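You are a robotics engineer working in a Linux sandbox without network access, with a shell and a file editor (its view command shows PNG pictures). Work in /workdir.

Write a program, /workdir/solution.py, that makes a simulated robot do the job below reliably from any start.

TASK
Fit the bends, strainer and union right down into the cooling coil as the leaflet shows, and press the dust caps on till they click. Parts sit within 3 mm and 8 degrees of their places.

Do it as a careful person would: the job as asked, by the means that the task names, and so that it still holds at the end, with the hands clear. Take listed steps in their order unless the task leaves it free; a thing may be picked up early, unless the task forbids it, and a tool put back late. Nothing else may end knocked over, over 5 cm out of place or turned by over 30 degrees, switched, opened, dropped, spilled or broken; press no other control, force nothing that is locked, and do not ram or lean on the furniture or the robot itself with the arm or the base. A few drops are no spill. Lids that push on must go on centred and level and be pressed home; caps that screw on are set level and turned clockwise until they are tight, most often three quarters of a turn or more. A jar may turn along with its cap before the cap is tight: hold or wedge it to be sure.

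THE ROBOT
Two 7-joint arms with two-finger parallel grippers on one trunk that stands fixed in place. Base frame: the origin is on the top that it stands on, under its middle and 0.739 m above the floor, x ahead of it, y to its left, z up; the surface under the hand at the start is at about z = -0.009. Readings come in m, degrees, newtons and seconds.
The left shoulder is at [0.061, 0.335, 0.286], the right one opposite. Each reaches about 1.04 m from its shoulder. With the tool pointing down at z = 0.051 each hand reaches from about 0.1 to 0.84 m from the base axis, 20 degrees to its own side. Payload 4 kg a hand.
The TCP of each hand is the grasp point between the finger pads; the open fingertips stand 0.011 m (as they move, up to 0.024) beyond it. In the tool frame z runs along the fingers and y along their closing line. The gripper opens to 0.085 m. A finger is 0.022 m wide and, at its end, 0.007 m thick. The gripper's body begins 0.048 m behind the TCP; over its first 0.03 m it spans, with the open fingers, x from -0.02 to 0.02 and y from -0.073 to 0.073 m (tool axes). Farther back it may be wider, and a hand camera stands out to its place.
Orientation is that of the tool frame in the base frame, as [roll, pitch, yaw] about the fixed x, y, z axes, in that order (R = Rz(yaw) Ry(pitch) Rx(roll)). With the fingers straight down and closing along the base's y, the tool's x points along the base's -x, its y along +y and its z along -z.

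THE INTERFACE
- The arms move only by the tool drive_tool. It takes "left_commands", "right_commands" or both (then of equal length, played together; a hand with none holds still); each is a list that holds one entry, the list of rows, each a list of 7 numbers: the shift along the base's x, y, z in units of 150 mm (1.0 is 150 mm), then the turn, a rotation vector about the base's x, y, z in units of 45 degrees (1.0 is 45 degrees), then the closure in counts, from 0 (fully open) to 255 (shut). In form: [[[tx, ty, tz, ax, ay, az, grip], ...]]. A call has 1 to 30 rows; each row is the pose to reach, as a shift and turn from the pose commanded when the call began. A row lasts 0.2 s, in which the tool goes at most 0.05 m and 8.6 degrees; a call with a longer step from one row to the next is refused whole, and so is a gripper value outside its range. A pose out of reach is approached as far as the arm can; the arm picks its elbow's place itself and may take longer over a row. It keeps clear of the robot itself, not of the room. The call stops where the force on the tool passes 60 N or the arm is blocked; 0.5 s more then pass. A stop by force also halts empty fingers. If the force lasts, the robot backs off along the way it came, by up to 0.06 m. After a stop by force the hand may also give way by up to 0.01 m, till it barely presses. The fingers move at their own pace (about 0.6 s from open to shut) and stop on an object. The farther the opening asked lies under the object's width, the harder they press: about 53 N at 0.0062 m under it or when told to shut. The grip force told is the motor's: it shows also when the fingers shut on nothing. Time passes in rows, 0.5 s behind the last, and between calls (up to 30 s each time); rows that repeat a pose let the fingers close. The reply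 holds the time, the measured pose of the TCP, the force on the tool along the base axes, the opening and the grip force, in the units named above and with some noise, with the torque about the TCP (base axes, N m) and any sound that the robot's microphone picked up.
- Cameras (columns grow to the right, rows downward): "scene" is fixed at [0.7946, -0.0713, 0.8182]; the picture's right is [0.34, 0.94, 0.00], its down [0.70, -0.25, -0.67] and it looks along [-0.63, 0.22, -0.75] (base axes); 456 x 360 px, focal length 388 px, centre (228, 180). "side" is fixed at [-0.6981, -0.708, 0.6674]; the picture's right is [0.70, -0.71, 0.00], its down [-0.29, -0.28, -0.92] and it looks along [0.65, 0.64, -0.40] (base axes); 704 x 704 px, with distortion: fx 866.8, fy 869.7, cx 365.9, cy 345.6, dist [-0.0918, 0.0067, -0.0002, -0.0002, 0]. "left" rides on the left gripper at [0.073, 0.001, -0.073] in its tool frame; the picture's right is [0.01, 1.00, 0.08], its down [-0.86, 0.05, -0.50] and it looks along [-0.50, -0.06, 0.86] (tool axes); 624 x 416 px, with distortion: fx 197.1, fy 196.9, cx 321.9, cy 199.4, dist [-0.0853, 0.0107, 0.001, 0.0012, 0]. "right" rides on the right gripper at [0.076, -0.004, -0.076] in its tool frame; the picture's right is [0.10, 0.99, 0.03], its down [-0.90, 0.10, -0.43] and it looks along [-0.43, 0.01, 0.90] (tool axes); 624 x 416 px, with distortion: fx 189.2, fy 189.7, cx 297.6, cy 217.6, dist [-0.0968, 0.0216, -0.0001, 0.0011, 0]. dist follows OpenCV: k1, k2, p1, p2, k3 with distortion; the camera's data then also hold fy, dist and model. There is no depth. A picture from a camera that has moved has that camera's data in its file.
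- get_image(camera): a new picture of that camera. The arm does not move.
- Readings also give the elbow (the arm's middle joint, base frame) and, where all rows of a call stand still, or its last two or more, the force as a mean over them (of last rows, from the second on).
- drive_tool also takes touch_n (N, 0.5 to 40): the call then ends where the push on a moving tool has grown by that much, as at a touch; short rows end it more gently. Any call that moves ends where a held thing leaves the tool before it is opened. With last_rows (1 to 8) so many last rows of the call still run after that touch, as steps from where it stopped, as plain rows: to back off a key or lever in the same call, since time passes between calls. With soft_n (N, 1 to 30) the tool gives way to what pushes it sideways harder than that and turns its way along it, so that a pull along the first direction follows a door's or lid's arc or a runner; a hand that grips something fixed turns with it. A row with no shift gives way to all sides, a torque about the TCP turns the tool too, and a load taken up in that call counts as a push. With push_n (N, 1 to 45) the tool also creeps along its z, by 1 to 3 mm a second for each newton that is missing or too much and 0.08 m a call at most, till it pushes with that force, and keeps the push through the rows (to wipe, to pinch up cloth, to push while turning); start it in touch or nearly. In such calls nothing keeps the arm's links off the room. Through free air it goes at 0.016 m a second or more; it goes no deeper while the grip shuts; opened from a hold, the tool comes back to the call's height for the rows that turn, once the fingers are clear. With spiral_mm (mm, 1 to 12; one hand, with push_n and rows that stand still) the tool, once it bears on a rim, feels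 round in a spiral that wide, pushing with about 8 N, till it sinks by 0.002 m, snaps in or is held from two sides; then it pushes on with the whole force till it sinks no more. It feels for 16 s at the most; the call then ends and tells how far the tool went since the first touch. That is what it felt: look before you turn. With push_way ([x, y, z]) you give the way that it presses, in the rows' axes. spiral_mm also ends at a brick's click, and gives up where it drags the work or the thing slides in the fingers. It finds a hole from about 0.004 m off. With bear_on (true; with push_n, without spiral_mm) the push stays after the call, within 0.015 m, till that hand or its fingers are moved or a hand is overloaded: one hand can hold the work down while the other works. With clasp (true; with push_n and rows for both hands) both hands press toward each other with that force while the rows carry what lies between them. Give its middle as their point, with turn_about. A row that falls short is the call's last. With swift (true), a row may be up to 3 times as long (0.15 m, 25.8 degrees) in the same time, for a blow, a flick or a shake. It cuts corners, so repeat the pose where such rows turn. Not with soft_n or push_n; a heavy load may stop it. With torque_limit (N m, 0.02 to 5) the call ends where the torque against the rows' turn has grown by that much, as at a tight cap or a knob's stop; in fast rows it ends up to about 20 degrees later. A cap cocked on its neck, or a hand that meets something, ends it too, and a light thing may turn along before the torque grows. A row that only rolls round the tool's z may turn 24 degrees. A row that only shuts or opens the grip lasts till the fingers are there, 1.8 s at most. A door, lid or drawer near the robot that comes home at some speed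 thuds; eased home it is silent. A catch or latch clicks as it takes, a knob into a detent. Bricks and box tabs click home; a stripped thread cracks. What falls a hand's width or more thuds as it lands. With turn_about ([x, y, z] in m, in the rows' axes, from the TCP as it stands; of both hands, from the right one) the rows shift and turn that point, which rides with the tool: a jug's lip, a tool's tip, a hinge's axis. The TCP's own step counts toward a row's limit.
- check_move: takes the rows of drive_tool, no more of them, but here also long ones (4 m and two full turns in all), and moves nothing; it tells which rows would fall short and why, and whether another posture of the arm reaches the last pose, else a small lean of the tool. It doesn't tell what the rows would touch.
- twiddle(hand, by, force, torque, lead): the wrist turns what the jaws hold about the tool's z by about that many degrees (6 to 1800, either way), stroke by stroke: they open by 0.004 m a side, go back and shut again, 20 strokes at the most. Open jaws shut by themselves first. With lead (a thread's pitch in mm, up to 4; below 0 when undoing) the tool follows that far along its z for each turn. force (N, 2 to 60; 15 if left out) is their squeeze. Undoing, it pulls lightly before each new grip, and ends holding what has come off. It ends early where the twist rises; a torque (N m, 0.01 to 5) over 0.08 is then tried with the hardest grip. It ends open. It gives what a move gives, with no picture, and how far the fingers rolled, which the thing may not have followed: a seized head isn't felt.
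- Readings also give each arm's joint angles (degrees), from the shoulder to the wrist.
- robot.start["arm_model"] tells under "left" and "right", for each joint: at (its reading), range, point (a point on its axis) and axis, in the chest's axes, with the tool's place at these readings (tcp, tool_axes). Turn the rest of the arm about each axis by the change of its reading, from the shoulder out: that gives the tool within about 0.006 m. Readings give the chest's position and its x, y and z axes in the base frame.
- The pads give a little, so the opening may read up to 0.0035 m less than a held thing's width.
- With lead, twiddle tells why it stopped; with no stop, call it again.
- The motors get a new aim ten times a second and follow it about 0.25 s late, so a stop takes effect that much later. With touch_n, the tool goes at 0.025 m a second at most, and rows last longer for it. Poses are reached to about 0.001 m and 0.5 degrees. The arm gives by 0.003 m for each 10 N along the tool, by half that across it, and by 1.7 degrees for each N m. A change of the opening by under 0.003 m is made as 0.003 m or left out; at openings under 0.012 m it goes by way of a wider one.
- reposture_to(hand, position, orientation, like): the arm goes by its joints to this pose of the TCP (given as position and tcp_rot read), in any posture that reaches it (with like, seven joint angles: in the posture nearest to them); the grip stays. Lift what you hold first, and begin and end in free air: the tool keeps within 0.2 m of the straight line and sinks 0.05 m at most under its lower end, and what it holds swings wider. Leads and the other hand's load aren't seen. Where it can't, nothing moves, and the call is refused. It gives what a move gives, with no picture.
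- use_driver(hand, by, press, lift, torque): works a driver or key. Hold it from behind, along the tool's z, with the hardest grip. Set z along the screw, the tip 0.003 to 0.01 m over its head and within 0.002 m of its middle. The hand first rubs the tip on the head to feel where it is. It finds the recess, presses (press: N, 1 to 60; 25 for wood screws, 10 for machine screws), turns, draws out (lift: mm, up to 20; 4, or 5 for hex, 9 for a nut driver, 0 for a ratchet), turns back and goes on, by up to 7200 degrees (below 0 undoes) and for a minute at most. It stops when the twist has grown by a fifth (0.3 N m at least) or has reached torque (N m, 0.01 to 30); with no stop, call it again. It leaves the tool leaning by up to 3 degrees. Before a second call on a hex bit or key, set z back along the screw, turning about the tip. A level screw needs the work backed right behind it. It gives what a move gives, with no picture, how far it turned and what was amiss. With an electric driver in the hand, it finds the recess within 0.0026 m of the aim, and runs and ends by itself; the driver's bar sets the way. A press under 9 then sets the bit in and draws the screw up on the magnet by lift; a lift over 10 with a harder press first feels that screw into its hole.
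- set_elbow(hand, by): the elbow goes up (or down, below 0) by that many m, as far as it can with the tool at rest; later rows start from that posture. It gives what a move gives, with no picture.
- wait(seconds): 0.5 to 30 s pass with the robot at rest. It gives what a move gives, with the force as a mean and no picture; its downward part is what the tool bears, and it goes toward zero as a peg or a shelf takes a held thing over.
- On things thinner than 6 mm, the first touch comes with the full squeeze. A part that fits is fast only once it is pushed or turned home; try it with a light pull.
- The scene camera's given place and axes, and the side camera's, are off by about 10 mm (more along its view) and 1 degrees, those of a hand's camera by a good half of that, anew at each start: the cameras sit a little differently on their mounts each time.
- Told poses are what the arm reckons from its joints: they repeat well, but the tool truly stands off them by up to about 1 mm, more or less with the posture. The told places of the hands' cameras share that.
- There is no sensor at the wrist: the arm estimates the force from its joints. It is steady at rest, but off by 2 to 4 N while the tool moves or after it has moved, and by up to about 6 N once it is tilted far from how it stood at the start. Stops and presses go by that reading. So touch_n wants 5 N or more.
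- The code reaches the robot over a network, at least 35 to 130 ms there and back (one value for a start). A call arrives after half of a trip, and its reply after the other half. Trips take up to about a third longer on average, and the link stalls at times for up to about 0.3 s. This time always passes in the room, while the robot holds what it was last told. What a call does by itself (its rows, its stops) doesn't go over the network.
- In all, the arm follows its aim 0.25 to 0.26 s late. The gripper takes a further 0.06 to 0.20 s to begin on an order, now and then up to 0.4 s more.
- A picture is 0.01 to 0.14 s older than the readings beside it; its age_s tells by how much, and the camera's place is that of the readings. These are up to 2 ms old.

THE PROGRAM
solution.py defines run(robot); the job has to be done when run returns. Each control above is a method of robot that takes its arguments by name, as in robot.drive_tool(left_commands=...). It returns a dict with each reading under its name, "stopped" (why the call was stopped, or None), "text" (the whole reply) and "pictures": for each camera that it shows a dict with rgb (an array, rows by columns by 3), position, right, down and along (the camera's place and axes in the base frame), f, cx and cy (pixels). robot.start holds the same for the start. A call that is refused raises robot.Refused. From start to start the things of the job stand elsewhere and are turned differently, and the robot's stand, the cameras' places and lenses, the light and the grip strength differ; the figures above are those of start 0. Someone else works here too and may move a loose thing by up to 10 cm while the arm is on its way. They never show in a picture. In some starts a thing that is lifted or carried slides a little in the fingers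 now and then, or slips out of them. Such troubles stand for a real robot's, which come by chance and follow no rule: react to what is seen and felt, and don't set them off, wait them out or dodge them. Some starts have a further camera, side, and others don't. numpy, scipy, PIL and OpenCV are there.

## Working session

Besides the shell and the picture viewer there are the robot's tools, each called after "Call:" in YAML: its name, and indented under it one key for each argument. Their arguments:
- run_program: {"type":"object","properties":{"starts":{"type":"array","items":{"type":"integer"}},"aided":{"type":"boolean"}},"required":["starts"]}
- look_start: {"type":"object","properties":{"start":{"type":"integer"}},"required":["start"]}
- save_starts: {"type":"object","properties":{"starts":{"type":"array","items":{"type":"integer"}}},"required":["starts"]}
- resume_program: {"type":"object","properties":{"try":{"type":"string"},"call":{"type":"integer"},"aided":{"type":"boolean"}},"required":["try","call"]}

Start 0 reads:
time: 0.0
left_position: [0.4051, 0.4378, 0.322]
left_tcp_rot: [180.0, 0.1, -180.0]
left_ft_force: [-0.1, -0.1, 0.0]
left_ft_torque: [0.02, -0.01, 0.0]
left_width: 0.0852
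left_grip_force: 0.1
left_joint angles: [16.1, 8.0, 39.2, 96.7, -5.2, 77.1, -156.0]
left_elbow: [0.122, 0.319, 0.702]
right_position: [0.3727, 0.0516, 0.344]
right_tcp_rot: [179.9, 0.0, -180.0]
right_ft_force: [0.1, 0.0, 0.0]
right_ft_torque: [0.0, 0.01, 0.0]
right_width: 0.0852
right_grip_force: 0.0
right_joint angles: [52.5, 25.1, 3.5, 67.4, -1.5, 87.5, 130.7]
right_elbow: [0.1731, -0.191, 0.667]
chest position: [-0.0001, -0.0, 0.2857]
chest axes: [[1.0, 0.0, 0.0], [0.0, 1.0, 0.0], [0.0, 0.0, 1.0]]
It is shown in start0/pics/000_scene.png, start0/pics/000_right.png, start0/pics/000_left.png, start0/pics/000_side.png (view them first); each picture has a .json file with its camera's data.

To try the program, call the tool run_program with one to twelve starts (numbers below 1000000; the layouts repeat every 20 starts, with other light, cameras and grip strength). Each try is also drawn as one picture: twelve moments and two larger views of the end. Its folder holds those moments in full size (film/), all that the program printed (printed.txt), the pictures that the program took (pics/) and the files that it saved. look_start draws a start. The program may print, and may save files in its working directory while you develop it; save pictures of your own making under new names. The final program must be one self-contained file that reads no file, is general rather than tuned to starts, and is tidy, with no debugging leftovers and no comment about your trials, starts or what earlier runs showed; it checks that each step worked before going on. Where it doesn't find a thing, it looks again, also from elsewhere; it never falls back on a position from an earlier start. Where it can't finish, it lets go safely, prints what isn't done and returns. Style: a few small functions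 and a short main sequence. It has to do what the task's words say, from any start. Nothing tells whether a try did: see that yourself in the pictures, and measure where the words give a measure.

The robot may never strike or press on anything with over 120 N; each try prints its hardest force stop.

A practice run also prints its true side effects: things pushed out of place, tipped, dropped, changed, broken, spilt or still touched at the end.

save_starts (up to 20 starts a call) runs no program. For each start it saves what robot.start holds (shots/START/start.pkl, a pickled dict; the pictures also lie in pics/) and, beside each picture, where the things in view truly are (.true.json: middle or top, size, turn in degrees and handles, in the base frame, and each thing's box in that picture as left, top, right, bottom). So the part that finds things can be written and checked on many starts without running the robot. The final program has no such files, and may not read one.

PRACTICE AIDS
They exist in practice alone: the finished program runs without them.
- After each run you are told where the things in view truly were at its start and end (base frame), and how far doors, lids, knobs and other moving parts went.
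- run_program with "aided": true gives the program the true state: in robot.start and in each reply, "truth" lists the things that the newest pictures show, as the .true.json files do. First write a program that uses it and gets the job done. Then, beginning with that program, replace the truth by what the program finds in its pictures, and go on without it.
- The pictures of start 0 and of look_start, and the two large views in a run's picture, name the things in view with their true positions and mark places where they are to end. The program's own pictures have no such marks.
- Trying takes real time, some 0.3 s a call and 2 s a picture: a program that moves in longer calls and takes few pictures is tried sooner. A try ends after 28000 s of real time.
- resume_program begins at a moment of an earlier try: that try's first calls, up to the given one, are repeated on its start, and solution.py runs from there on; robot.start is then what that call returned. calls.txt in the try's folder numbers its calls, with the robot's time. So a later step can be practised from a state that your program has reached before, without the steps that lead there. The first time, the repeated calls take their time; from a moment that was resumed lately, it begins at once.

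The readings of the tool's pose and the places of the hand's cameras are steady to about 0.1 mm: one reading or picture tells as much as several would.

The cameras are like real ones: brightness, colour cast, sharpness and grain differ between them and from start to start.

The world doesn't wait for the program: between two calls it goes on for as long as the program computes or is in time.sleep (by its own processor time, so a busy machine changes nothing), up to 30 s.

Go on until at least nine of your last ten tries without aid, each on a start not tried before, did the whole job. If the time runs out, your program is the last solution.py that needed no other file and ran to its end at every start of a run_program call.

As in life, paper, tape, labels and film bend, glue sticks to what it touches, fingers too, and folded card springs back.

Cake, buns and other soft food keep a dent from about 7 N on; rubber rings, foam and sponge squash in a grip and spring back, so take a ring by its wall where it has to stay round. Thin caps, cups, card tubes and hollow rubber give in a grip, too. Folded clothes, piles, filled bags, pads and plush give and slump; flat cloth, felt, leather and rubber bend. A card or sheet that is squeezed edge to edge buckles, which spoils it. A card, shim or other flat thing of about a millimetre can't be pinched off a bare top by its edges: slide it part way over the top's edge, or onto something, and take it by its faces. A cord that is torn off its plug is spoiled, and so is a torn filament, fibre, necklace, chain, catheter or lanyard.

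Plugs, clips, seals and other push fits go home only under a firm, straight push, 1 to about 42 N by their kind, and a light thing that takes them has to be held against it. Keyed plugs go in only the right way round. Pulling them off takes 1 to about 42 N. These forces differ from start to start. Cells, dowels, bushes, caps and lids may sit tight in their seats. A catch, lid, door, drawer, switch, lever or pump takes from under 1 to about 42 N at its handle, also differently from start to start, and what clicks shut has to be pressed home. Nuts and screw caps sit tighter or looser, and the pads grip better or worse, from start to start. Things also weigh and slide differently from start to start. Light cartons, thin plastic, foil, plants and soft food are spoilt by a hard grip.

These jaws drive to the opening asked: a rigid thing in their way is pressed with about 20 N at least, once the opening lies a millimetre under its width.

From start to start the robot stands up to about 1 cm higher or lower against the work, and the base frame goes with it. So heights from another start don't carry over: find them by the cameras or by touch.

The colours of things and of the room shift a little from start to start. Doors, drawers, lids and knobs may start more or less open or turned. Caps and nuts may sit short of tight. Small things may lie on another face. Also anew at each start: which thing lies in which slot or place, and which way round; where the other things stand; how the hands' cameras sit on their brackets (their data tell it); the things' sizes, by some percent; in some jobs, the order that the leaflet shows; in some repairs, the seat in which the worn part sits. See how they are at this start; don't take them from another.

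```bash
cd /workdir && ls -laR . | head -50 && cat start0/pics/*.json
```

```text
.:
total 16
drwxr-xr-x  4 agent agent 4096 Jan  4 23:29 .
drwxr-xr-x 22 root  root  4096 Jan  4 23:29 ..
drwxr-xr-x  2 agent agent 4096 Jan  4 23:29 pics
drwxr-xr-x  3 agent agent 4096 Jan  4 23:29 start0

./pics:
total 8
drwxr-xr-x 2 agent agent 4096 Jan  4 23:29 .
drwxr-xr-x 4 agent agent 4096 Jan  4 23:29 ..

./start0:
total 12
drwxr-xr-x 3 agent agent 4096 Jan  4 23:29 .
drwxr-xr-x 4 agent agent 4096 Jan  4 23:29 ..
drwxr-xr-x 2 agent agent 4096 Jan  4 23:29 pics

./start0/pics:
total 1684
drwxr-xr-x 2 agent agent   4096 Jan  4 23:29 .
drwxr-xr-x 3 agent agent   4096 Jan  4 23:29 ..
-rw-r--r-- 1 agent agent    277 Jan  1  1970 000_left.json
-rw-r--r-- 1 agent agent 334433 Jan  1  1970 000_left.png
-rw-r--r-- 1 agent agent    273 Jan  1  1970 000_right.json
-rw-r--r-- 1 agent agent 395256 Jan  1  1970 000_right.png
-rw-r--r-- 1 agent agent    198 Jan  1  1970 000_scene.json
-rw-r--r-- 1 agent agent 294355 Jan  1  1970 000_scene.png
-rw-r--r-- 1 agent agent    277 Jan  1  1970 000_side.json
-rw-r--r-- 1 agent agent 670812 Jan  1  1970 000_side.png
{"position": [0.3311, 0.4377, 0.3945], "right": [-0.0127, 0.9972, -0.0745], "down": [0.8627, 0.0486, 0.5033], "along": [0.5055, -0.0579, -0.8609], "f": 197.1, "cx": 321.9, "cy": 199.4, "fy": 196.9, "dist": [-0.0853, 0.0107, 0.001, 0.0012, 0], "model": "radial", "age_s": 0.018}{"position": [0.2947, 0.0484, 0.4194], "right": [-0.096, 0.9949, -0.0312], "down": [0.9, 0.1002, 0.4243], "along": [0.4253, 0.0127, -0.905], "f": 189.2, "cx": 297.6, "cy": 217.6, "fy": 189.7, "dist": [-0.0968, 0.0216, -0.0001, 0.0011, 0], "model": "radial", "age_s": 0.033}{"position": [0.7946, -0.0713, 0.8182], "right": [0.3365, 0.9417, 0.0], "down": [0.7019, -0.2508, -0.6666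], "along": [-0.6277, 0.2243, -0.7454], "f": 388.1, "cx": 228.0, "cy": 180.0, "age_s": 0.111}{"position": [-0.6981, -0.708, 0.6674], "right": [0.7009, -0.7132, 0.0], "down": [-0.2865, -0.2816, -0.9158], "along": [0.6531, 0.6419, -0.4017], "f": 866.8, "cx": 365.9, "cy": 345.6, "fy": 869.7, "dist": [-0.0918, 0.0067, -0.0002, -0.0002, 0], "model": "radial", "age_s": 0.1}
```

View /workdir/start0/pics/000_scene.png

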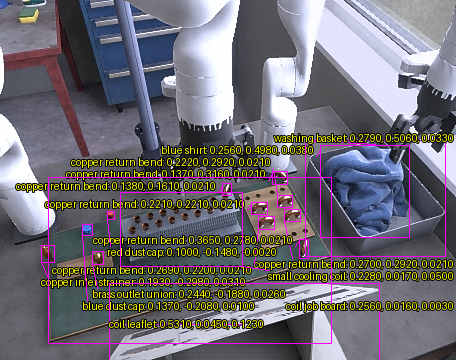

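View /workdir/start0/pics/000_right.png

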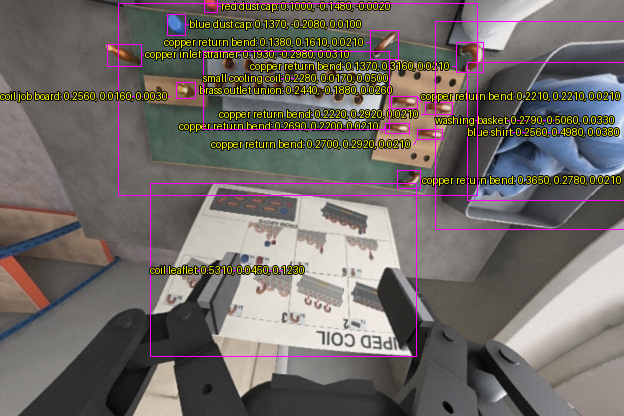

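View /workdir/start0/pics/000_left.png

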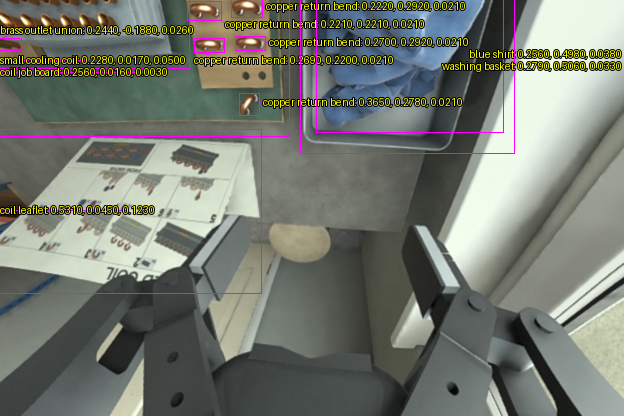

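View /workdir/start0/pics/000_side.png

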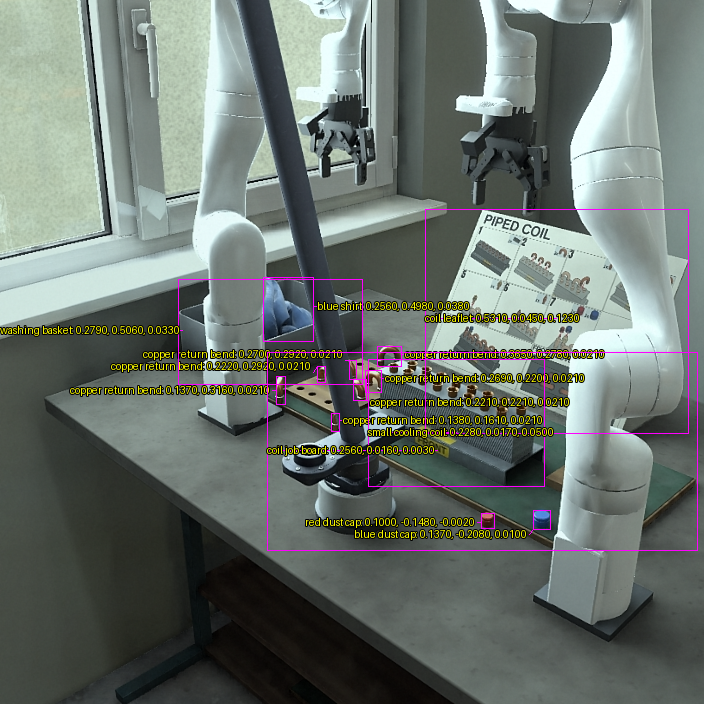

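Call:
save_starts:
  starts: [0,1,2,3,4,5,6,7,8,9,10,11,12,13,14,15,16,17,18,19]

```text
shots/0: start.pkl, pics/000_scene.true.json, pics/000_right.true.json, pics/000_left.true.json, pics/000_side.true.json
shots/1: start.pkl, pics/000_scene.true.json, pics/000_right.true.json, pics/000_left.true.json, pics/000_side.true.json
shots/2: start.pkl, pics/000_scene.true.json, pics/000_right.true.json, pics/000_left.true.json, pics/000_side.true.json
shots/3: start.pkl, pics/000_scene.true.json, pics/000_right.true.json, pics/000_left.true.json, pics/000_side.true.json
shots/4: start.pkl, pics/000_scene.true.json, pics/000_right.true.json, pics/000_left.true.json, pics/000_side.true.json
shots/5: start.pkl, pics/000_scene.true.json, pics/000_right.true.json, pics/000_left.true.json, pics/000_side.true.json
shots/6: start.pkl, pics/000_scene.true.json, pics/000_right.true.json, pics/000_left.true.json, pics/000_side.true.json
shots/7: start.pkl, pics/000_scene.true.json, pics/000_right.true.json, pics/000_left.true.json, pics/000_side.true.json
shots/8: start.pkl, pics/000_scene.true.json, pics/000_right.true.json, pics/000_left.true.json, pics/000_side.true.json
shots/9: start.pkl, pics/000_scene.true.json, pics/000_right.true.json, pics/000_left.true.json, pics/000_side.true.json
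shots/10: start.pkl, pics/000_scene.true.json, pics/000_right.true.json, pics/000_left.true.json, pics/000_side.true.json
shots/11: start.pkl, pics/000_scene.true.json, pics/000_right.true.json, pics/000_left.true.json, pics/000_side.true.json
shots/12: start.pkl, pics/000_scene.true.json, pics/000_right.true.json, pics/000_left.true.json, pics/000_side.true.json
shots/13: start.pkl, pics/000_scene.true.json, pics/000_right.true.json, pics/000_left.true.json, pics/000_side.true.json
shots/14: start.pkl, pics/000_scene.true.json, pics/000_right.true.json, pics/000_left.true.json, pics/000_side.true.json
shots/15: start.pkl, pics/000_scene.true.json, pics/000_right.true.json, pics/000_left.true.json, pics/000_side.true.json
shots/16: start.pkl, pics/000_scene.true.json, pics/000_right.true.json, pics/000_left.true.json, pics/000_side.true.json
shots/17: start.pkl, pics/000_scene.true.json, pics/000_right.true.json, pics/000_left.true.json, pics/000_side.true.json
shots/18: start.pkl, pics/000_scene.true.json, pics/000_right.true.json, pics/000_left.true.json, pics/000_side.true.json
shots/19: start.pkl, pics/000_scene.true.json, pics/000_right.true.json, pics/000_left.true.json, pics/000_side.true.json
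```

```bash
cd /workdir && nproc && free -g && python3 -c "
import numpy, scipy, cv2, PIL, sys
print(sys.version, numpy.__version__, scipy.__version__, cv2.__version__, PIL.__version__)"; pip list 2>/dev/null | head -80; which gcc g++ cc clang
```

```text
2
               total        used        free      shared  buff/cache   available
Mem:               3           0           3           0           0           3
Swap:              0           0           0
3.13.15 (main, Aug  5 2026, 12:25:43) [GCC 15.3.0] 2.3.5 1.16.1 4.12.0 12.3.0which: no gcc in (/usr/local/sbin:/usr/local/bin:/usr/sbin:/usr/bin:/sbin:/bin)
which: no g++ in (/usr/local/sbin:/usr/local/bin:/usr/sbin:/usr/bin:/sbin:/bin)
which: no cc in (/usr/local/sbin:/usr/local/bin:/usr/sbin:/usr/bin:/sbin:/bin)
which: no clang in (/usr/local/sbin:/usr/local/bin:/usr/sbin:/usr/bin:/sbin:/bin)
```

```bash
cd /workdir && ls shots/0 shots/0/pics shots/1/pics && cat shots/0/pics/000_scene.true.json && python3 -c "
import pickle
d=pickle.load(open('shots/0/start.pkl','rb'))
for k,v in d.items():
    if k=='pictures':
        for c,p in v.items(): print(c,{kk:(vv if kk!='rgb' else vv.shape) for kk,vv in p.items()})
    else: print(k,':',v)
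"
```

```text
shots/0:
pics
start.pkl

shots/0/pics:
000_left.json
000_left.png
000_left.true.json
000_right.json
000_right.png
000_right.true.json
000_scene.json
000_scene.png
000_scene.true.json
000_side.json
000_side.png
000_side.true.json

shots/1/pics:
000_left.json
000_left.png
000_left.true.json
000_right.json
000_right.png
000_right.true.json
000_scene.json
000_scene.png
000_scene.true.json
000_side.json
000_side.png
000_side.true.json
{"time_s": 0.0, "things": [{"name": "copper return bend", "centre": [0.137, 0.316, 0.021], "size": [0.042, 0.012, 0.038], "yaw": 43.0, "tilt": 0, "foot_top_z": [0.002, 0.04], "box": [272, 171, 287, 184]}, {"name": "copper return bend", "centre": [0.138, 0.161, 0.021], "size": [0.042, 0.012, 0.038], "yaw": 139.0, "tilt": 0, "foot_top_z": [0.002, 0.04], "box": [222, 183, 231, 195]}, {"name": "copper return bend", "centre": [0.222, 0.292, 0.021], "size": [0.042, 0.012, 0.038], "yaw": 89.0, "tilt": 0, "foot_top_z": [0.002, 0.04], "box": [277, 195, 292, 207]}, {"name": "copper return bend", "centre": [0.221, 0.221, 0.021], "size": [0.042, 0.012, 0.038], "yaw": 89.0, "tilt": 0, "foot_top_z": [0.002, 0.04], "box": [251, 202, 267, 214]}, {"name": "copper return bend", "centre": [0.27, 0.292, 0.021], "size": [0.042, 0.012, 0.038], "yaw": 89.0, "tilt": 0, "foot_top_z": [0.002, 0.04], "box": [284, 209, 300, 221]}, {"name": "copper return bend", "centre": [0.269, 0.22, 0.021], "size": [0.042, 0.012, 0.038], "yaw": 89.0, "tilt": 0, "foot_top_z": [0.002, 0.04], "box": [258, 216, 274, 229]}, {"name": "copper return bend", "centre": [0.365, 0.278, 0.021], "size": [0.042, 0.012, 0.038], "yaw": -38.0, "tilt": 0, "foot_top_z": [0.002, 0.04], "box": [299, 239, 308, 258]}, {"name": "copper inlet strainer", "centre": [0.193, -0.298, 0.031], "size": [0.018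, 0.018, 0.057], "yaw": -172.0, "tilt": 0, "foot_top_z": [0.002, 0.059], "box": [41, 245, 54, 262]}, {"name": "brass outlet union", "centre": [0.244, -0.188, 0.026], "size": [0.021, 0.021, 0.048], "yaw": 151.0, "tilt": 0, "foot_top_z": [0.002, 0.051], "box": [92, 251, 103, 264]}, {"name": "red dust cap", "centre": [0.1, -0.148, -0.002], "size": [0.016, 0.016, 0.015], "yaw": 62.0, "tilt": 0, "foot_top_z": [-0.009, 0.006], "box": [107, 211, 114, 219]}, {"name": "blue dust cap", "centre": [0.137, -0.208, 0.01], "size": [0.022, 0.022, 0.015], "yaw": -105.0, "tilt": 0, "foot_top_z": [0.002, 0.017], "box": [82, 224, 92, 235]}, {"name": "coil leaflet", "centre": [0.531, 0.045, 0.123], "size": [0.42, 0.193, 0.265], "yaw": -92.0, "tilt": 0, "foot_top_z": [-0.009, 0.256], "box": [109, 283, 379, 360]}, {"name": "blue shirt", "centre": [0.256, 0.498, 0.038], "corners": [[0.181, 0.563, 0.056], [0.184, 0.409, -0.002], [0.403, 0.432, 0.002], [0.358, 0.581, -0.004]], "top_z": 0.139, "own_corners": [[0.263, 0.404, -0.002], [0.237, 0.509, -0.004], [0.384, 0.416, 0.006], [0.195, 0.43, -0.004]], "lies_open": 0.12, "neck": [0.29, 0.608, -0.001], "box": [320, 145, 409, 237]}, {"name": "small cooling coil", "centre": [0.228, 0.017, 0.05], "size": [0.272, 0.095, 0.095], "yaw": -91.0, "tilt": 0, "foot_top_z": [0.002, 0.097], "box": [120, 192, 242, 266]}, {"name": "washing basket", "centre": [0.279, 0.506, 0.033], "size": [0.281, 0.234, 0.084], "yaw": -1.0, "tilt": 0, "foot_top_z": [-0.009, 0.075], "box": [305, 140, 445, 256]}, {"name": "coil job board", "centre": [0.256, 0.016, 0.003], "size": [0.646, 0.276, 0.025], "yaw": -91.0, "tilt": 0, "foot_top_z": [-0.009, 0.015], "box": [48, 177, 331, 343]}]}stopped : None
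text : time: 0.0
left_position: [0.4051, 0.4378, 0.322]
left_tcp_rot: [180.0, 0.1, -180.0]
left_ft_force: [-0.1, -0.1, 0.0]
left_ft_torque: [0.02, -0.01, 0.0]
left_width: 0.0852
left_grip_force: 0.1
left_joint angles: [16.1, 8.0, 39.2, 96.7, -5.2, 77.1, -156.0]
left_elbow: [0.122, 0.319, 0.702]
right_position: [0.3727, 0.0516, 0.344]
right_tcp_rot: [179.9, 0.0, -180.0]
right_ft_force: [0.1, 0.0, 0.0]
right_ft_torque: [0.0, 0.01, 0.0]
right_width: 0.0852
right_grip_force: 0.0
right_joint angles: [52.5, 25.1, 3.5, 67.4, -1.5, 87.5, 130.7]
right_elbow: [0.1731, -0.191, 0.667]
chest position: [-0.0001, -0.0, 0.2857]
chest axes: [[1.0, 0.0, 0.0], [0.0, 1.0, 0.0], [0.0, 0.0, 1.0]]
time : 0.0
left_position : [0.4051, 0.4378, 0.322]
left_tcp_rot : [180.0, 0.1, -180.0]
left_ft_force : [-0.1, -0.1, 0.0]
left_ft_torque : [0.02, -0.01, 0.0]
left_width : 0.0852
left_grip_force : 0.1
left_joint angles : [16.1, 8.0, 39.2, 96.7, -5.2, 77.1, -156.0]
left_elbow : [0.122, 0.319, 0.702]
right_position : [0.3727, 0.0516, 0.344]
right_tcp_rot : [179.9, 0.0, -180.0]
right_ft_force : [0.1, 0.0, 0.0]
right_ft_torque : [0.0, 0.01, 0.0]
right_width : 0.0852
right_grip_force : 0.0
right_joint angles : [52.5, 25.1, 3.5, 67.4, -1.5, 87.5, 130.7]
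right_elbow : [0.1731, -0.191, 0.667]
chest position : [-0.0001, -0.0, 0.2857]
chest axes : [[1.0, 0.0, 0.0], [0.0, 1.0, 0.0], [0.0, 0.0, 1.0]]
scene {'position': array([ 0.7946, -0.0713,  0.8182]), 'right': array([0.3365, 0.9417, 0.    ]), 'down': array([ 0.7019, -0.2508, -0.6666]), 'along': array([-0.6277,  0.2243, -0.7454]), 'f': 388.1, 'cx': 228.0, 'cy': 180.0, 'age_s': 0.111, 'rgb': (360, 456, 3)}
right {'position': array([0.2947, 0.0484, 0.4194]), 'right': array([-0.096 ,  0.9949, -0.0312]), 'down': array([0.9   , 0.1002, 0.4243]), 'along': array([ 0.4253,  0.0127, -0.905 ]), 'f': 189.2, 'cx': 297.6, 'cy': 217.6, 'fy': 189.7, 'dist': array([-0.0968,  0.0216, -0.0001,  0.0011,  0.    ]), 'model': 'radial', 'age_s': 0.033, 'rgb': (416, 624, 3)}
left {'position': array([0.3311, 0.4377, 0.3945]), 'right': array([-0.0127,  0.9972, -0.0745]), 'down': array([0.8627, 0.0486, 0.5033]), 'along': array([ 0.5055, -0.0579, -0.8609]), 'f': 197.1, 'cx': 321.9, 'cy': 199.4, 'fy': 196.9, 'dist': array([-0.0853,  0.0107,  0.001 ,  0.0012,  0.    ]), 'model': 'radial', 'age_s': 0.018, 'rgb': (416, 624, 3)}
side {'position': array([-0.6981, -0.708 ,  0.6674]), 'right': array([ 0.7009, -0.7132,  0.    ]), 'down': array([-0.2865, -0.2816, -0.9158]), 'along': array([ 0.6531,  0.6419, -0.4017]), 'f': 866.8, 'cx': 365.9, 'cy': 345.6, 'fy': 869.7, 'dist': array([-0.0918,  0.0067, -0.0002, -0.0002,  0.    ]), 'model': 'radial', 'age_s': 0.1, 'rgb': (704, 704, 3)}
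arm_model : {'left': {'at': [16.1, 8.01, 39.22, 96.68, -5.22, 77.1, -155.97], 'range': [[-175.0, 175.0], [-126.0, 126.0], [-175.0, 175.0], [2.0, 145.0], [-175.0, 175.0], [-117.0, 117.0], [-175.0, 175.0]], 'point': [[0.06, 0.33, -0.1283], [0.0615, 0.3352, 0.0], [0.0914, 0.3332, 0.2084], [0.122, 0.3192, 0.4161], [0.3101, 0.396, 0.3692], [0.4046, 0.4378, 0.3457], [0.4048, 0.4376, 0.1782]], 'axis': [[0.0, 0.0, -1.0], [0.2773, 0.9608, 0.0], [0.1338, -0.0386, 0.9903], [-0.3867, 0.918, 0.0881], [0.8907, 0.3965, -0.2223], [-0.4068, 0.9135, -0.0005], [0.001, -0.0002, -1.0]], 'slides': [False, False, False, False, False, False, False], 'tcp': [0.405, 0.4376, 0.0362], 'tool_axes': [[-1.0, 0.0004, -0.001], [0.0004, 1.0, -0.0002], [0.001, -0.0002, -1.0]]}, 'right': {'at': [52.54, 25.07, 3.47, 67.36, -1.51, 87.51, 130.66], 'range': [[-175.0, 175.0], [-126.0, 126.0], [-175.0, 175.0], [2.0, 145.0], [-175.0, 175.0], [-117.0, 117.0], [-175.0, 175.0]], 'point': [[0.06, -0.33, -0.1283], [0.0643, -0.3333, 0.0], [0.1235, -0.2664, 0.1906], [0.1729, -0.1915, 0.381], [0.3038, -0.0294, 0.3721], [0.3726, 0.051, 0.3677], [0.3726, 0.0514, 0.2003]], 'axis': [[0.0, 0.0, 1.0], [-0.7938, 0.6082, 0.0], [-0.2577, -0.3363, -0.9058], [-0.759, 0.6506, -0.0256], [-0.6511, -0.7579, 0.0417], [-0.7585, 0.6516, 0.0006], [-0.0006, -0.0017, 1.0]], 'slides': [False, False, False, False, False, False, False], 'tcp': [0.3727, 0.0516, 0.0582], 'tool_axes': [[-1.0, 0.0001, -0.0006], [0.0001, 1.0, 0.0017], [0.0006, 0.0017, -1.0]]}}
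```

```bash
cd /workdir && mkdir -p v && cat > tools.py <<'EOF'
import json, glob, pickle, numpy as np, cv2
def truth(s):
    out={}
    for f in sorted(glob.glob(f'/workdir/shots/{s}/pics/*.true.json')):
        for t in json.load(open(f))['things']:
            out[(t['name'],tuple(t['centre']))]=t
    return list(out.values())
def start(s): return pickle.load(open(f'/workdir/shots/{s}/start.pkl','rb'))
def sheet(ims, cols, name):
    h=max(i.shape[0] for i in ims); w=max(i.shape[1] for i in ims)
    rows=(len(ims)+cols-1)//cols
    S=np.zeros((rows*h,cols*w,3),np.uint8)
    for k,i in enumerate(ims):
        if i.ndim==2: i=np.dstack([i]*3)
        S[k//cols*h:k//cols*h+i.shape[0],k%cols*w:k%cols*w+i.shape[1]]=i
    cv2.imwrite(name,S[...,::-1])
EOF
python3 -c "
from tools import *
for s in range(20):
    d=start(s)
    print('---',s,d['left_position'],d['right_position'],d['left_tcp_rot'],d['right_tcp_rot'],list(d['pictures']),[ (c,p['rgb'].shape[:2],p['f']) for c,p in d['pictures'].items()], d['pictures']['scene']['position'])
    for t in sorted(truth(s),key=lambda t:t['name']):
        print('   ',t['name'],t['centre'],t.get('size'),t.get('yaw'),t.get('tilt'),t.get('foot_top_z'))
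" > all.txt; head -130 all.txt
```

```text
--- 0 [0.4051, 0.4378, 0.322] [0.3727, 0.0516, 0.344] [180.0, 0.1, -180.0] [179.9, 0.0, -180.0] ['scene', 'right', 'left', 'side'] [('scene', (360, 456), 388.1), ('right', (416, 624), 189.2), ('left', (416, 624), 197.1), ('side', (704, 704), 866.8)] [ 0.7946 -0.0713  0.8182]
    blue dust cap [0.137, -0.208, 0.01] [0.022, 0.022, 0.015] -105.0 0 [0.002, 0.017]
    blue shirt [0.256, 0.498, 0.038] None None None None
    brass outlet union [0.244, -0.188, 0.026] [0.021, 0.021, 0.048] 151.0 0 [0.002, 0.051]
    coil job board [0.256, 0.016, 0.003] [0.646, 0.276, 0.025] -91.0 0 [-0.009, 0.015]
    coil leaflet [0.531, 0.045, 0.123] [0.42, 0.193, 0.265] -92.0 0 [-0.009, 0.256]
    copper inlet strainer [0.193, -0.298, 0.031] [0.018, 0.018, 0.057] -172.0 0 [0.002, 0.059]
    copper return bend [0.137, 0.316, 0.021] [0.042, 0.012, 0.038] 43.0 0 [0.002, 0.04]
    copper return bend [0.138, 0.161, 0.021] [0.042, 0.012, 0.038] 139.0 0 [0.002, 0.04]
    copper return bend [0.222, 0.292, 0.021] [0.042, 0.012, 0.038] 89.0 0 [0.002, 0.04]
    copper return bend [0.221, 0.221, 0.021] [0.042, 0.012, 0.038] 89.0 0 [0.002, 0.04]
    copper return bend [0.27, 0.292, 0.021] [0.042, 0.012, 0.038] 89.0 0 [0.002, 0.04]
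    copper return bend [0.269, 0.22, 0.021] [0.042, 0.012, 0.038] 89.0 0 [0.002, 0.04]
    copper return bend [0.365, 0.278, 0.021] [0.042, 0.012, 0.038] -38.0 0 [0.002, 0.04]
    red dust cap [0.1, -0.148, -0.002] [0.016, 0.016, 0.015] 62.0 0 [-0.009, 0.006]
    small cooling coil [0.228, 0.017, 0.05] [0.272, 0.095, 0.095] -91.0 0 [0.002, 0.097]
    washing basket [0.279, 0.506, 0.033] [0.281, 0.234, 0.084] -1.0 0 [-0.009, 0.075]
--- 1 [0.4287, 0.3346, 0.3657] [0.3633, -0.0956, 0.3853] [180.0, 0.1, -180.0] [-179.9, -0.1, -179.7] ['scene', 'right', 'left', 'side'] [('scene', (360, 456), 177.0), ('right', (416, 624), 182.7), ('left', (416, 624), 211.1), ('side', (704, 704), 688.0)] [-0.0998  0.0122  0.7859]
    blue dust cap [0.2, -0.245, 0.015] [0.021, 0.021, 0.015] -96.0 0 [0.008, 0.023]
    blue shirt [0.315, 0.47, 0.044] None None None None
    brass outlet union [0.315, -0.342, 0.02] [0.02, 0.02, 0.048] 38.0 0 [-0.004, 0.044]
    coil job board [0.315, -0.011, 0.008] [0.636, 0.271, 0.024] -91.0 0 [-0.004, 0.021]
    coil leaflet [0.571, -0.047, 0.129] [0.42, 0.193, 0.265] -90.0 0 [-0.004, 0.262]
    copper inlet strainer [0.303, -0.212, 0.036] [0.018, 0.018, 0.056] -67.0 0 [0.008, 0.064]
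    copper return bend [0.16, 0.221, 0.002] [0.042, 0.012, 0.037] 105.0 91 [-0.004, 0.009]
    copper return bend [0.234, 0.191, 0.026] [0.042, 0.012, 0.037] 89.0 0 [0.008, 0.045]
    copper return bend [0.282, 0.26, 0.026] [0.042, 0.012, 0.037] 89.0 0 [0.008, 0.045]
    copper return bend [0.281, 0.19, 0.026] [0.042, 0.012, 0.037] 89.0 0 [0.008, 0.045]
    copper return bend [0.329, 0.26, 0.026] [0.042, 0.012, 0.037] 86.0 0 [0.008, 0.045]
    copper return bend [0.328, 0.19, 0.026] [0.042, 0.012, 0.037] 89.0 0 [0.008, 0.045]
    copper return bend [0.368, 0.33, 0.002] [0.042, 0.012, 0.037] -81.0 91 [-0.004, 0.009]
    red dust cap [0.233, -0.213, 0.015] [0.015, 0.015, 0.015] 132.0 0 [0.008, 0.023]
    small cooling coil [0.287, -0.011, 0.054] [0.267, 0.093, 0.093] -91.0 0 [0.008, 0.101]
    washing basket [0.338, 0.478, 0.04] [0.316, 0.248, 0.087] -1.0 0 [-0.004, 0.084]
--- 2 [0.5144, 0.4608, 0.3069] [0.3758, -0.0145, 0.3798] [-180.0, 0.0, 180.0] [-180.0, 0.0, 180.0] ['scene', 'right', 'left', 'side'] [('scene', (360, 456), 404.7), ('right', (416, 624), 205.1), ('left', (416, 624), 213.6), ('side', (704, 704), 866.8)] [ 0.8058 -0.4795  0.6891]
    blue dust cap [0.196, -0.315, 0.009] [0.021, 0.021, 0.015] -116.0 0 [0.001, 0.016]
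    blue shirt [0.278, 0.481, 0.038] None None None None
    brass outlet union [0.267, -0.201, 0.025] [0.02, 0.02, 0.048] -170.0 0 [0.001, 0.049]
    coil job board [0.279, 0.0, 0.002] [0.634, 0.27, 0.024] -91.0 0 [-0.01, 0.014]
    coil leaflet [0.547, -0.097, 0.123] [0.42, 0.193, 0.265] -91.0 0 [-0.01, 0.256]
    copper inlet strainer [0.317, -0.275, 0.029] [0.018, 0.018, 0.056] -179.0 0 [0.001, 0.057]
    copper return bend [0.163, 0.248, 0.02] [0.041, 0.012, 0.037] -73.0 0 [0.001, 0.038]
    copper return bend [0.167, 0.112, 0.02] [0.041, 0.012, 0.037] -86.0 0 [0.001, 0.038]
    copper return bend [0.246, 0.27, 0.02] [0.041, 0.012, 0.037] 90.0 0 [0.001, 0.038]
    copper return bend [0.245, 0.201, 0.02] [0.041, 0.012, 0.037] -91.0 0 [0.001, 0.038]
    copper return bend [0.292, 0.27, 0.02] [0.041, 0.012, 0.037] 89.0 0 [0.001, 0.038]
    copper return bend [0.291, 0.2, 0.02] [0.041, 0.012, 0.037] 89.0 0 [0.001, 0.038]
    copper return bend [0.347, 0.297, 0.02] [0.041, 0.012, 0.037] 58.0 0 [0.001, 0.038]
    red dust cap [0.156, -0.173, 0.009] [0.015, 0.015, 0.015] -167.0 0 [0.001, 0.016]
    small cooling coil [0.251, 0.0, 0.048] [0.267, 0.093, 0.093] -91.0 0 [0.001, 0.095]
    washing basket [0.301, 0.489, 0.036] [0.314, 0.236, 0.091] -1.0 0 [-0.01, 0.081]
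--- 3 [0.4454, 0.5716, 0.3214] [0.3754, 0.0246, 0.3754] [-180.0, 0.0, 180.0] [-180.0, 0.0, 180.0] ['scene', 'right', 'left', 'side'] [('scene', (360, 456), 369.2), ('right', (416, 624), 194.1), ('left', (416, 624), 240.5), ('side', (704, 704), 685.7)] [0.7547 0.3012 0.9553]
    blue dust cap [0.284, -0.187, 0.019] [0.021, 0.021, 0.015] -133.0 0 [0.011, 0.026]
    blue shirt [0.272, 0.566, 0.048] None None None None
    brass outlet union [0.313, -0.23, 0.035] [0.02, 0.02, 0.048] 70.0 0 [0.011, 0.059]
    coil job board [0.325, 0.087, 0.012] [0.641, 0.273, 0.024] -85.0 0 [0.0, 0.025]
    coil leaflet [0.579, 0.098, 0.133] [0.42, 0.193, 0.265] -86.0 0 [0.0, 0.265]
    copper inlet strainer [0.364, -0.101, 0.04] [0.018, 0.018, 0.057] -6.0 0 [0.011, 0.068]
    copper return bend [0.16, 0.318, 0.025] [0.042, 0.012, 0.037] 132.0 22 [0.0, 0.05]
    copper return bend [0.149, 0.22, 0.019] [0.042, 0.012, 0.037] -151.0 0 [0.0, 0.037]
    copper return bend [0.262, 0.356, 0.03] [0.042, 0.012, 0.037] 95.0 0 [0.011, 0.049]
    copper return bend [0.268, 0.285, 0.03] [0.042, 0.012, 0.037] 95.0 0 [0.011, 0.049]
    copper return bend [0.308, 0.36, 0.03] [0.042, 0.012, 0.037] 95.0 0 [0.011, 0.049]
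    copper return bend [0.315, 0.29, 0.03] [0.042, 0.012, 0.037] 95.0 0 [0.011, 0.049]
    copper return bend [0.355, 0.365, 0.03] [0.042, 0.012, 0.037] 95.0 0 [0.011, 0.049]
    red dust cap [0.275, -0.112, 0.019] [0.015, 0.015, 0.015] -104.0 0 [0.011, 0.026]
    small cooling coil [0.297, 0.085, 0.058] [0.269, 0.094, 0.094] -85.0 0 [0.011, 0.106]
    washing basket [0.294, 0.577, 0.041] [0.309, 0.248, 0.083] 5.0 0 [0.0, 0.083]
--- 4 [0.4671, 0.5679, 0.3219] [0.3754, 0.0278, 0.2991] [180.0, 0.0, 179.9] [-180.0, 0.0, 180.0] ['scene', 'right', 'left', 'side'] [('scene', (360, 456), 465.6), ('right', (416, 624), 201.1), ('left', (416, 624), 201.1), ('side', (704, 704), 725.0)] [ 0.6099 -0.5572  0.6906]
    blue dust cap [0.18, -0.167, 0.001] [0.021, 0.021, 0.015] 20.0 0 [-0.006, 0.008]
    blue shirt [0.289, 0.547, 0.041] None None None None
    brass outlet union [0.275, -0.243, 0.028] [0.02, 0.02, 0.047] 43.0 0 [0.005, 0.052]
    coil job board [0.324, 0.067, 0.006] [0.631, 0.269, 0.024] -87.0 0 [-0.006, 0.018]
    coil leaflet [0.586, 0.102, 0.126] [0.42, 0.193, 0.265] -83.0 0 [-0.006, 0.259]
    copper inlet strainer [0.326, -0.133, 0.033] [0.018, 0.018, 0.056] -68.0 0 [0.005, 0.06]
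    copper return bend [0.155, 0.316, 0.012] [0.041, 0.012, 0.037] -69.0 0 [-0.006, 0.031]
    copper return bend [0.201, 0.154, 0.023] [0.041, 0.012, 0.037] 25.0 0 [0.005, 0.042]
    copper return bend [0.272, 0.333, 0.023] [0.041, 0.012, 0.037] 93.0 0 [0.005, 0.042]
    copper return bend [0.276, 0.264, 0.023] [0.041, 0.012, 0.037] 93.0 0 [0.005, 0.042]
    copper return bend [0.318, 0.336, 0.023] [0.041, 0.012, 0.037] 93.0 0 [0.005, 0.042]
    copper return bend [0.322, 0.266, 0.023] [0.041, 0.012, 0.037] 93.0 0 [0.005, 0.042]
    copper return bend [0.364, 0.339, 0.023] [0.041, 0.012, 0.037] 93.0 0 [0.005, 0.042]
    red dust cap [0.227, -0.042, 0.012] [0.015, 0.015, 0.015] 110.0 0 [0.005, 0.02]
    small cooling coil [0.296, 0.065, 0.051] [0.265, 0.093, 0.093] -87.0 0 [0.005, 0.098]
    washing basket [0.311, 0.557, 0.038] [0.286, 0.235, 0.089] 3.0 0 [-0.006, 0.082]
--- 5 [0.392, 0.2415, 0.3455] [0.3737, -0.0421, 0.3237] [-179.8, 0.0, -179.9] [180.0, 0.0, -179.9] ['scene', 'right', 'left', 'side'] [('scene', (360, 456), 194.2), ('right', (416, 624), 196.4), ('left', (416, 624), 203.4), ('side', (704, 704), 601.5)] [-0.0898  0.0077  0.7931]
    blue dust cap [0.267, -0.299, 0.012] [0.022, 0.022, 0.015] 160.0 0 [0.005, 0.02]
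    blue shirt [0.283, 0.493, 0.041] None None None None
    brass outlet union [0.376, -0.334, 0.018] [0.02, 0.02, 0.048] -75.0 0 [-0.007, 0.042]
    coil job board [0.318, 0.012, 0.006] [0.644, 0.275, 0.025] -87.0 0 [-0.007, 0.018]
    coil leaflet [0.58, 0.099, 0.126] [0.42, 0.193, 0.265] -87.0 0 [-0.007, 0.259]
    copper inlet strainer [0.369, -0.168, 0.033] [0.018, 0.018, 0.057] -93.0 0 [0.005, 0.062]
    copper return bend [0.218, 0.282, 0.024] [0.042, 0.012, 0.038] 93.0 0 [0.005, 0.042]
    copper return bend [0.222, 0.211, 0.024] [0.042, 0.012, 0.038] -85.0 0 [0.005, 0.042]
    copper return bend [0.265, 0.284, 0.024] [0.042, 0.012, 0.038] 93.0 0 [0.005, 0.042]
    copper return bend [0.269, 0.213, 0.024] [0.042, 0.012, 0.038] -85.0 0 [0.005, 0.042]
    copper return bend [0.312, 0.287, 0.024] [0.042, 0.012, 0.038] 93.0 0 [0.005, 0.042]
    copper return bend [0.316, 0.216, 0.024] [0.042, 0.012, 0.038] 93.0 0 [0.005, 0.042]
    copper return bend [0.408, 0.299, 0.024] [0.042, 0.012, 0.038] 26.0 0 [0.005, 0.042]
    red dust cap [0.201, -0.21, 0.012] [0.016, 0.016, 0.015] 45.0 0 [0.005, 0.02]
    small cooling coil [0.29, 0.011, 0.052] [0.271, 0.095, 0.095] -87.0 0 [0.005, 0.1]
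    washing basket [0.306, 0.502, 0.038] [0.293, 0.241, 0.089] 3.0 0 [-0.007, 0.082]
--- 6 [0.4452, 0.4415, 0.3675] [0.3758, 0.0089, 0.2691] [-180.0, 0.0, -180.0] [-180.0, 0.0, -179.9] ['scene', 'right', 'left', 'side'] [('scene', (360, 456), 494.5), ('right', (416, 624), 226.6), ('left', (416, 624), 196.7), ('side', (704, 704), 785.5)] [1.1273 0.4772 0.9535]
    blue dust cap [0.179, -0.179, 0.003] [0.021, 0.021, 0.015] -130.0 0 [-0.004, 0.011]
    blue shirt [0.262, 0.532, 0.044] None None None None
    brass outlet union [0.361, -0.246, 0.031] [0.02, 0.02, 0.048] -32.0 0 [0.007, 0.055]
    coil job board [0.31, 0.053, 0.008] [0.637, 0.272, 0.024] -85.0 0 [-0.004, 0.02]
    coil leaflet [0.576, 0.062, 0.129] [0.42, 0.193, 0.265] -83.0 0 [-0.004, 0.261]
    copper inlet strainer [0.317, -0.149, 0.035] [0.018, 0.018, 0.056] 114.0 0 [0.007, 0.063]
    copper return bend [0.175, 0.292, 0.026] [0.042, 0.012, 0.037] -68.0 0 [0.007, 0.044]
    copper return bend [0.139, 0.142, 0.002] [0.042, 0.012, 0.037] -154.0 91 [-0.005, 0.008]
    copper return bend [0.25, 0.32, 0.026] [0.042, 0.012, 0.037] 95.0 0 [0.007, 0.044]
    copper return bend [0.256, 0.25, 0.026] [0.042, 0.012, 0.037] 95.0 0 [0.007, 0.044]
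    copper return bend [0.296, 0.324, 0.026] [0.042, 0.012, 0.037] 92.0 0 [0.007, 0.044]
    copper return bend [0.302, 0.254, 0.026] [0.042, 0.012, 0.037] 95.0 0 [0.007, 0.044]
    copper return bend [0.343, 0.328, 0.026] [0.042, 0.012, 0.037] 95.0 0 [0.007, 0.044]
    red dust cap [0.167, -0.132, 0.003] [0.015, 0.015, 0.015] -87.0 90 [-0.006, 0.013]
    small cooling coil [0.282, 0.05, 0.054] [0.268, 0.094, 0.094] -85.0 0 [0.007, 0.101]
    washing basket [0.284, 0.542, 0.039] [0.3, 0.221, 0.085] 5.0 0 [-0.004, 0.081]
--- 7 [0.4072, 0.2135, 0.3787] [0.429, -0.1667, 0.2909] [180.0, 0.0, -180.0] [-180.0, 0.0, 180.0] ['scene', 'right', 'left', 'side'] [('scene', (360, 456), 494.5), ('right', (416, 624), 205.8), ('left', (416, 624), 218.7), ('side', (704, 704), 834.8)] [-0.5153 -1.0139  1.2331]
    blue dust cap [0.33, -0.341, 0.014] [0.022, 0.022, 0.015] 137.0 0 [0.006, 0.021]
    blue shirt [0.323, 0.437, 0.042] None None None None
    brass outlet union [0.371, -0.359, 0.03] [0.021, 0.021, 0.049] -151.0 0 [0.006, 0.055]
    coil job board [0.361, -0.043, 0.007] [0.654, 0.279, 0.025] -86.0 0 [-0.006, 0.019]
    coil leaflet [0.624, -0.072, 0.127] [0.42, 0.193, 0.265] -89.0 0 [-0.006, 0.26]
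    copper inlet strainer [0.421, -0.16, 0.035] [0.018, 0.018, 0.058] -96.0 0 [0.006, 0.064]
    copper return bend [0.214, 0.192, 0.025] [0.043, 0.012, 0.038] -60.0 0 [0.006, 0.044]
    copper return bend [0.22, 0.131, 0.025] [0.043, 0.012, 0.038] 101.0 0 [0.006, 0.044]
    copper return bend [0.305, 0.233, 0.025] [0.043, 0.012, 0.038] 94.0 0 [0.006, 0.044]
    copper return bend [0.31, 0.161, 0.025] [0.043, 0.012, 0.038] 94.0 0 [0.006, 0.044]
```

```bash
cd /workdir && python3 -c "
from tools import *
sheet([start(s)['pictures']['scene']['rgb'] for s in range(12)],4,'v/scene.png')
sheet([start(s)['pictures']['right']['rgb'] for s in range(9)],3,'v/right.png')
"
```

```text
(no output)
```

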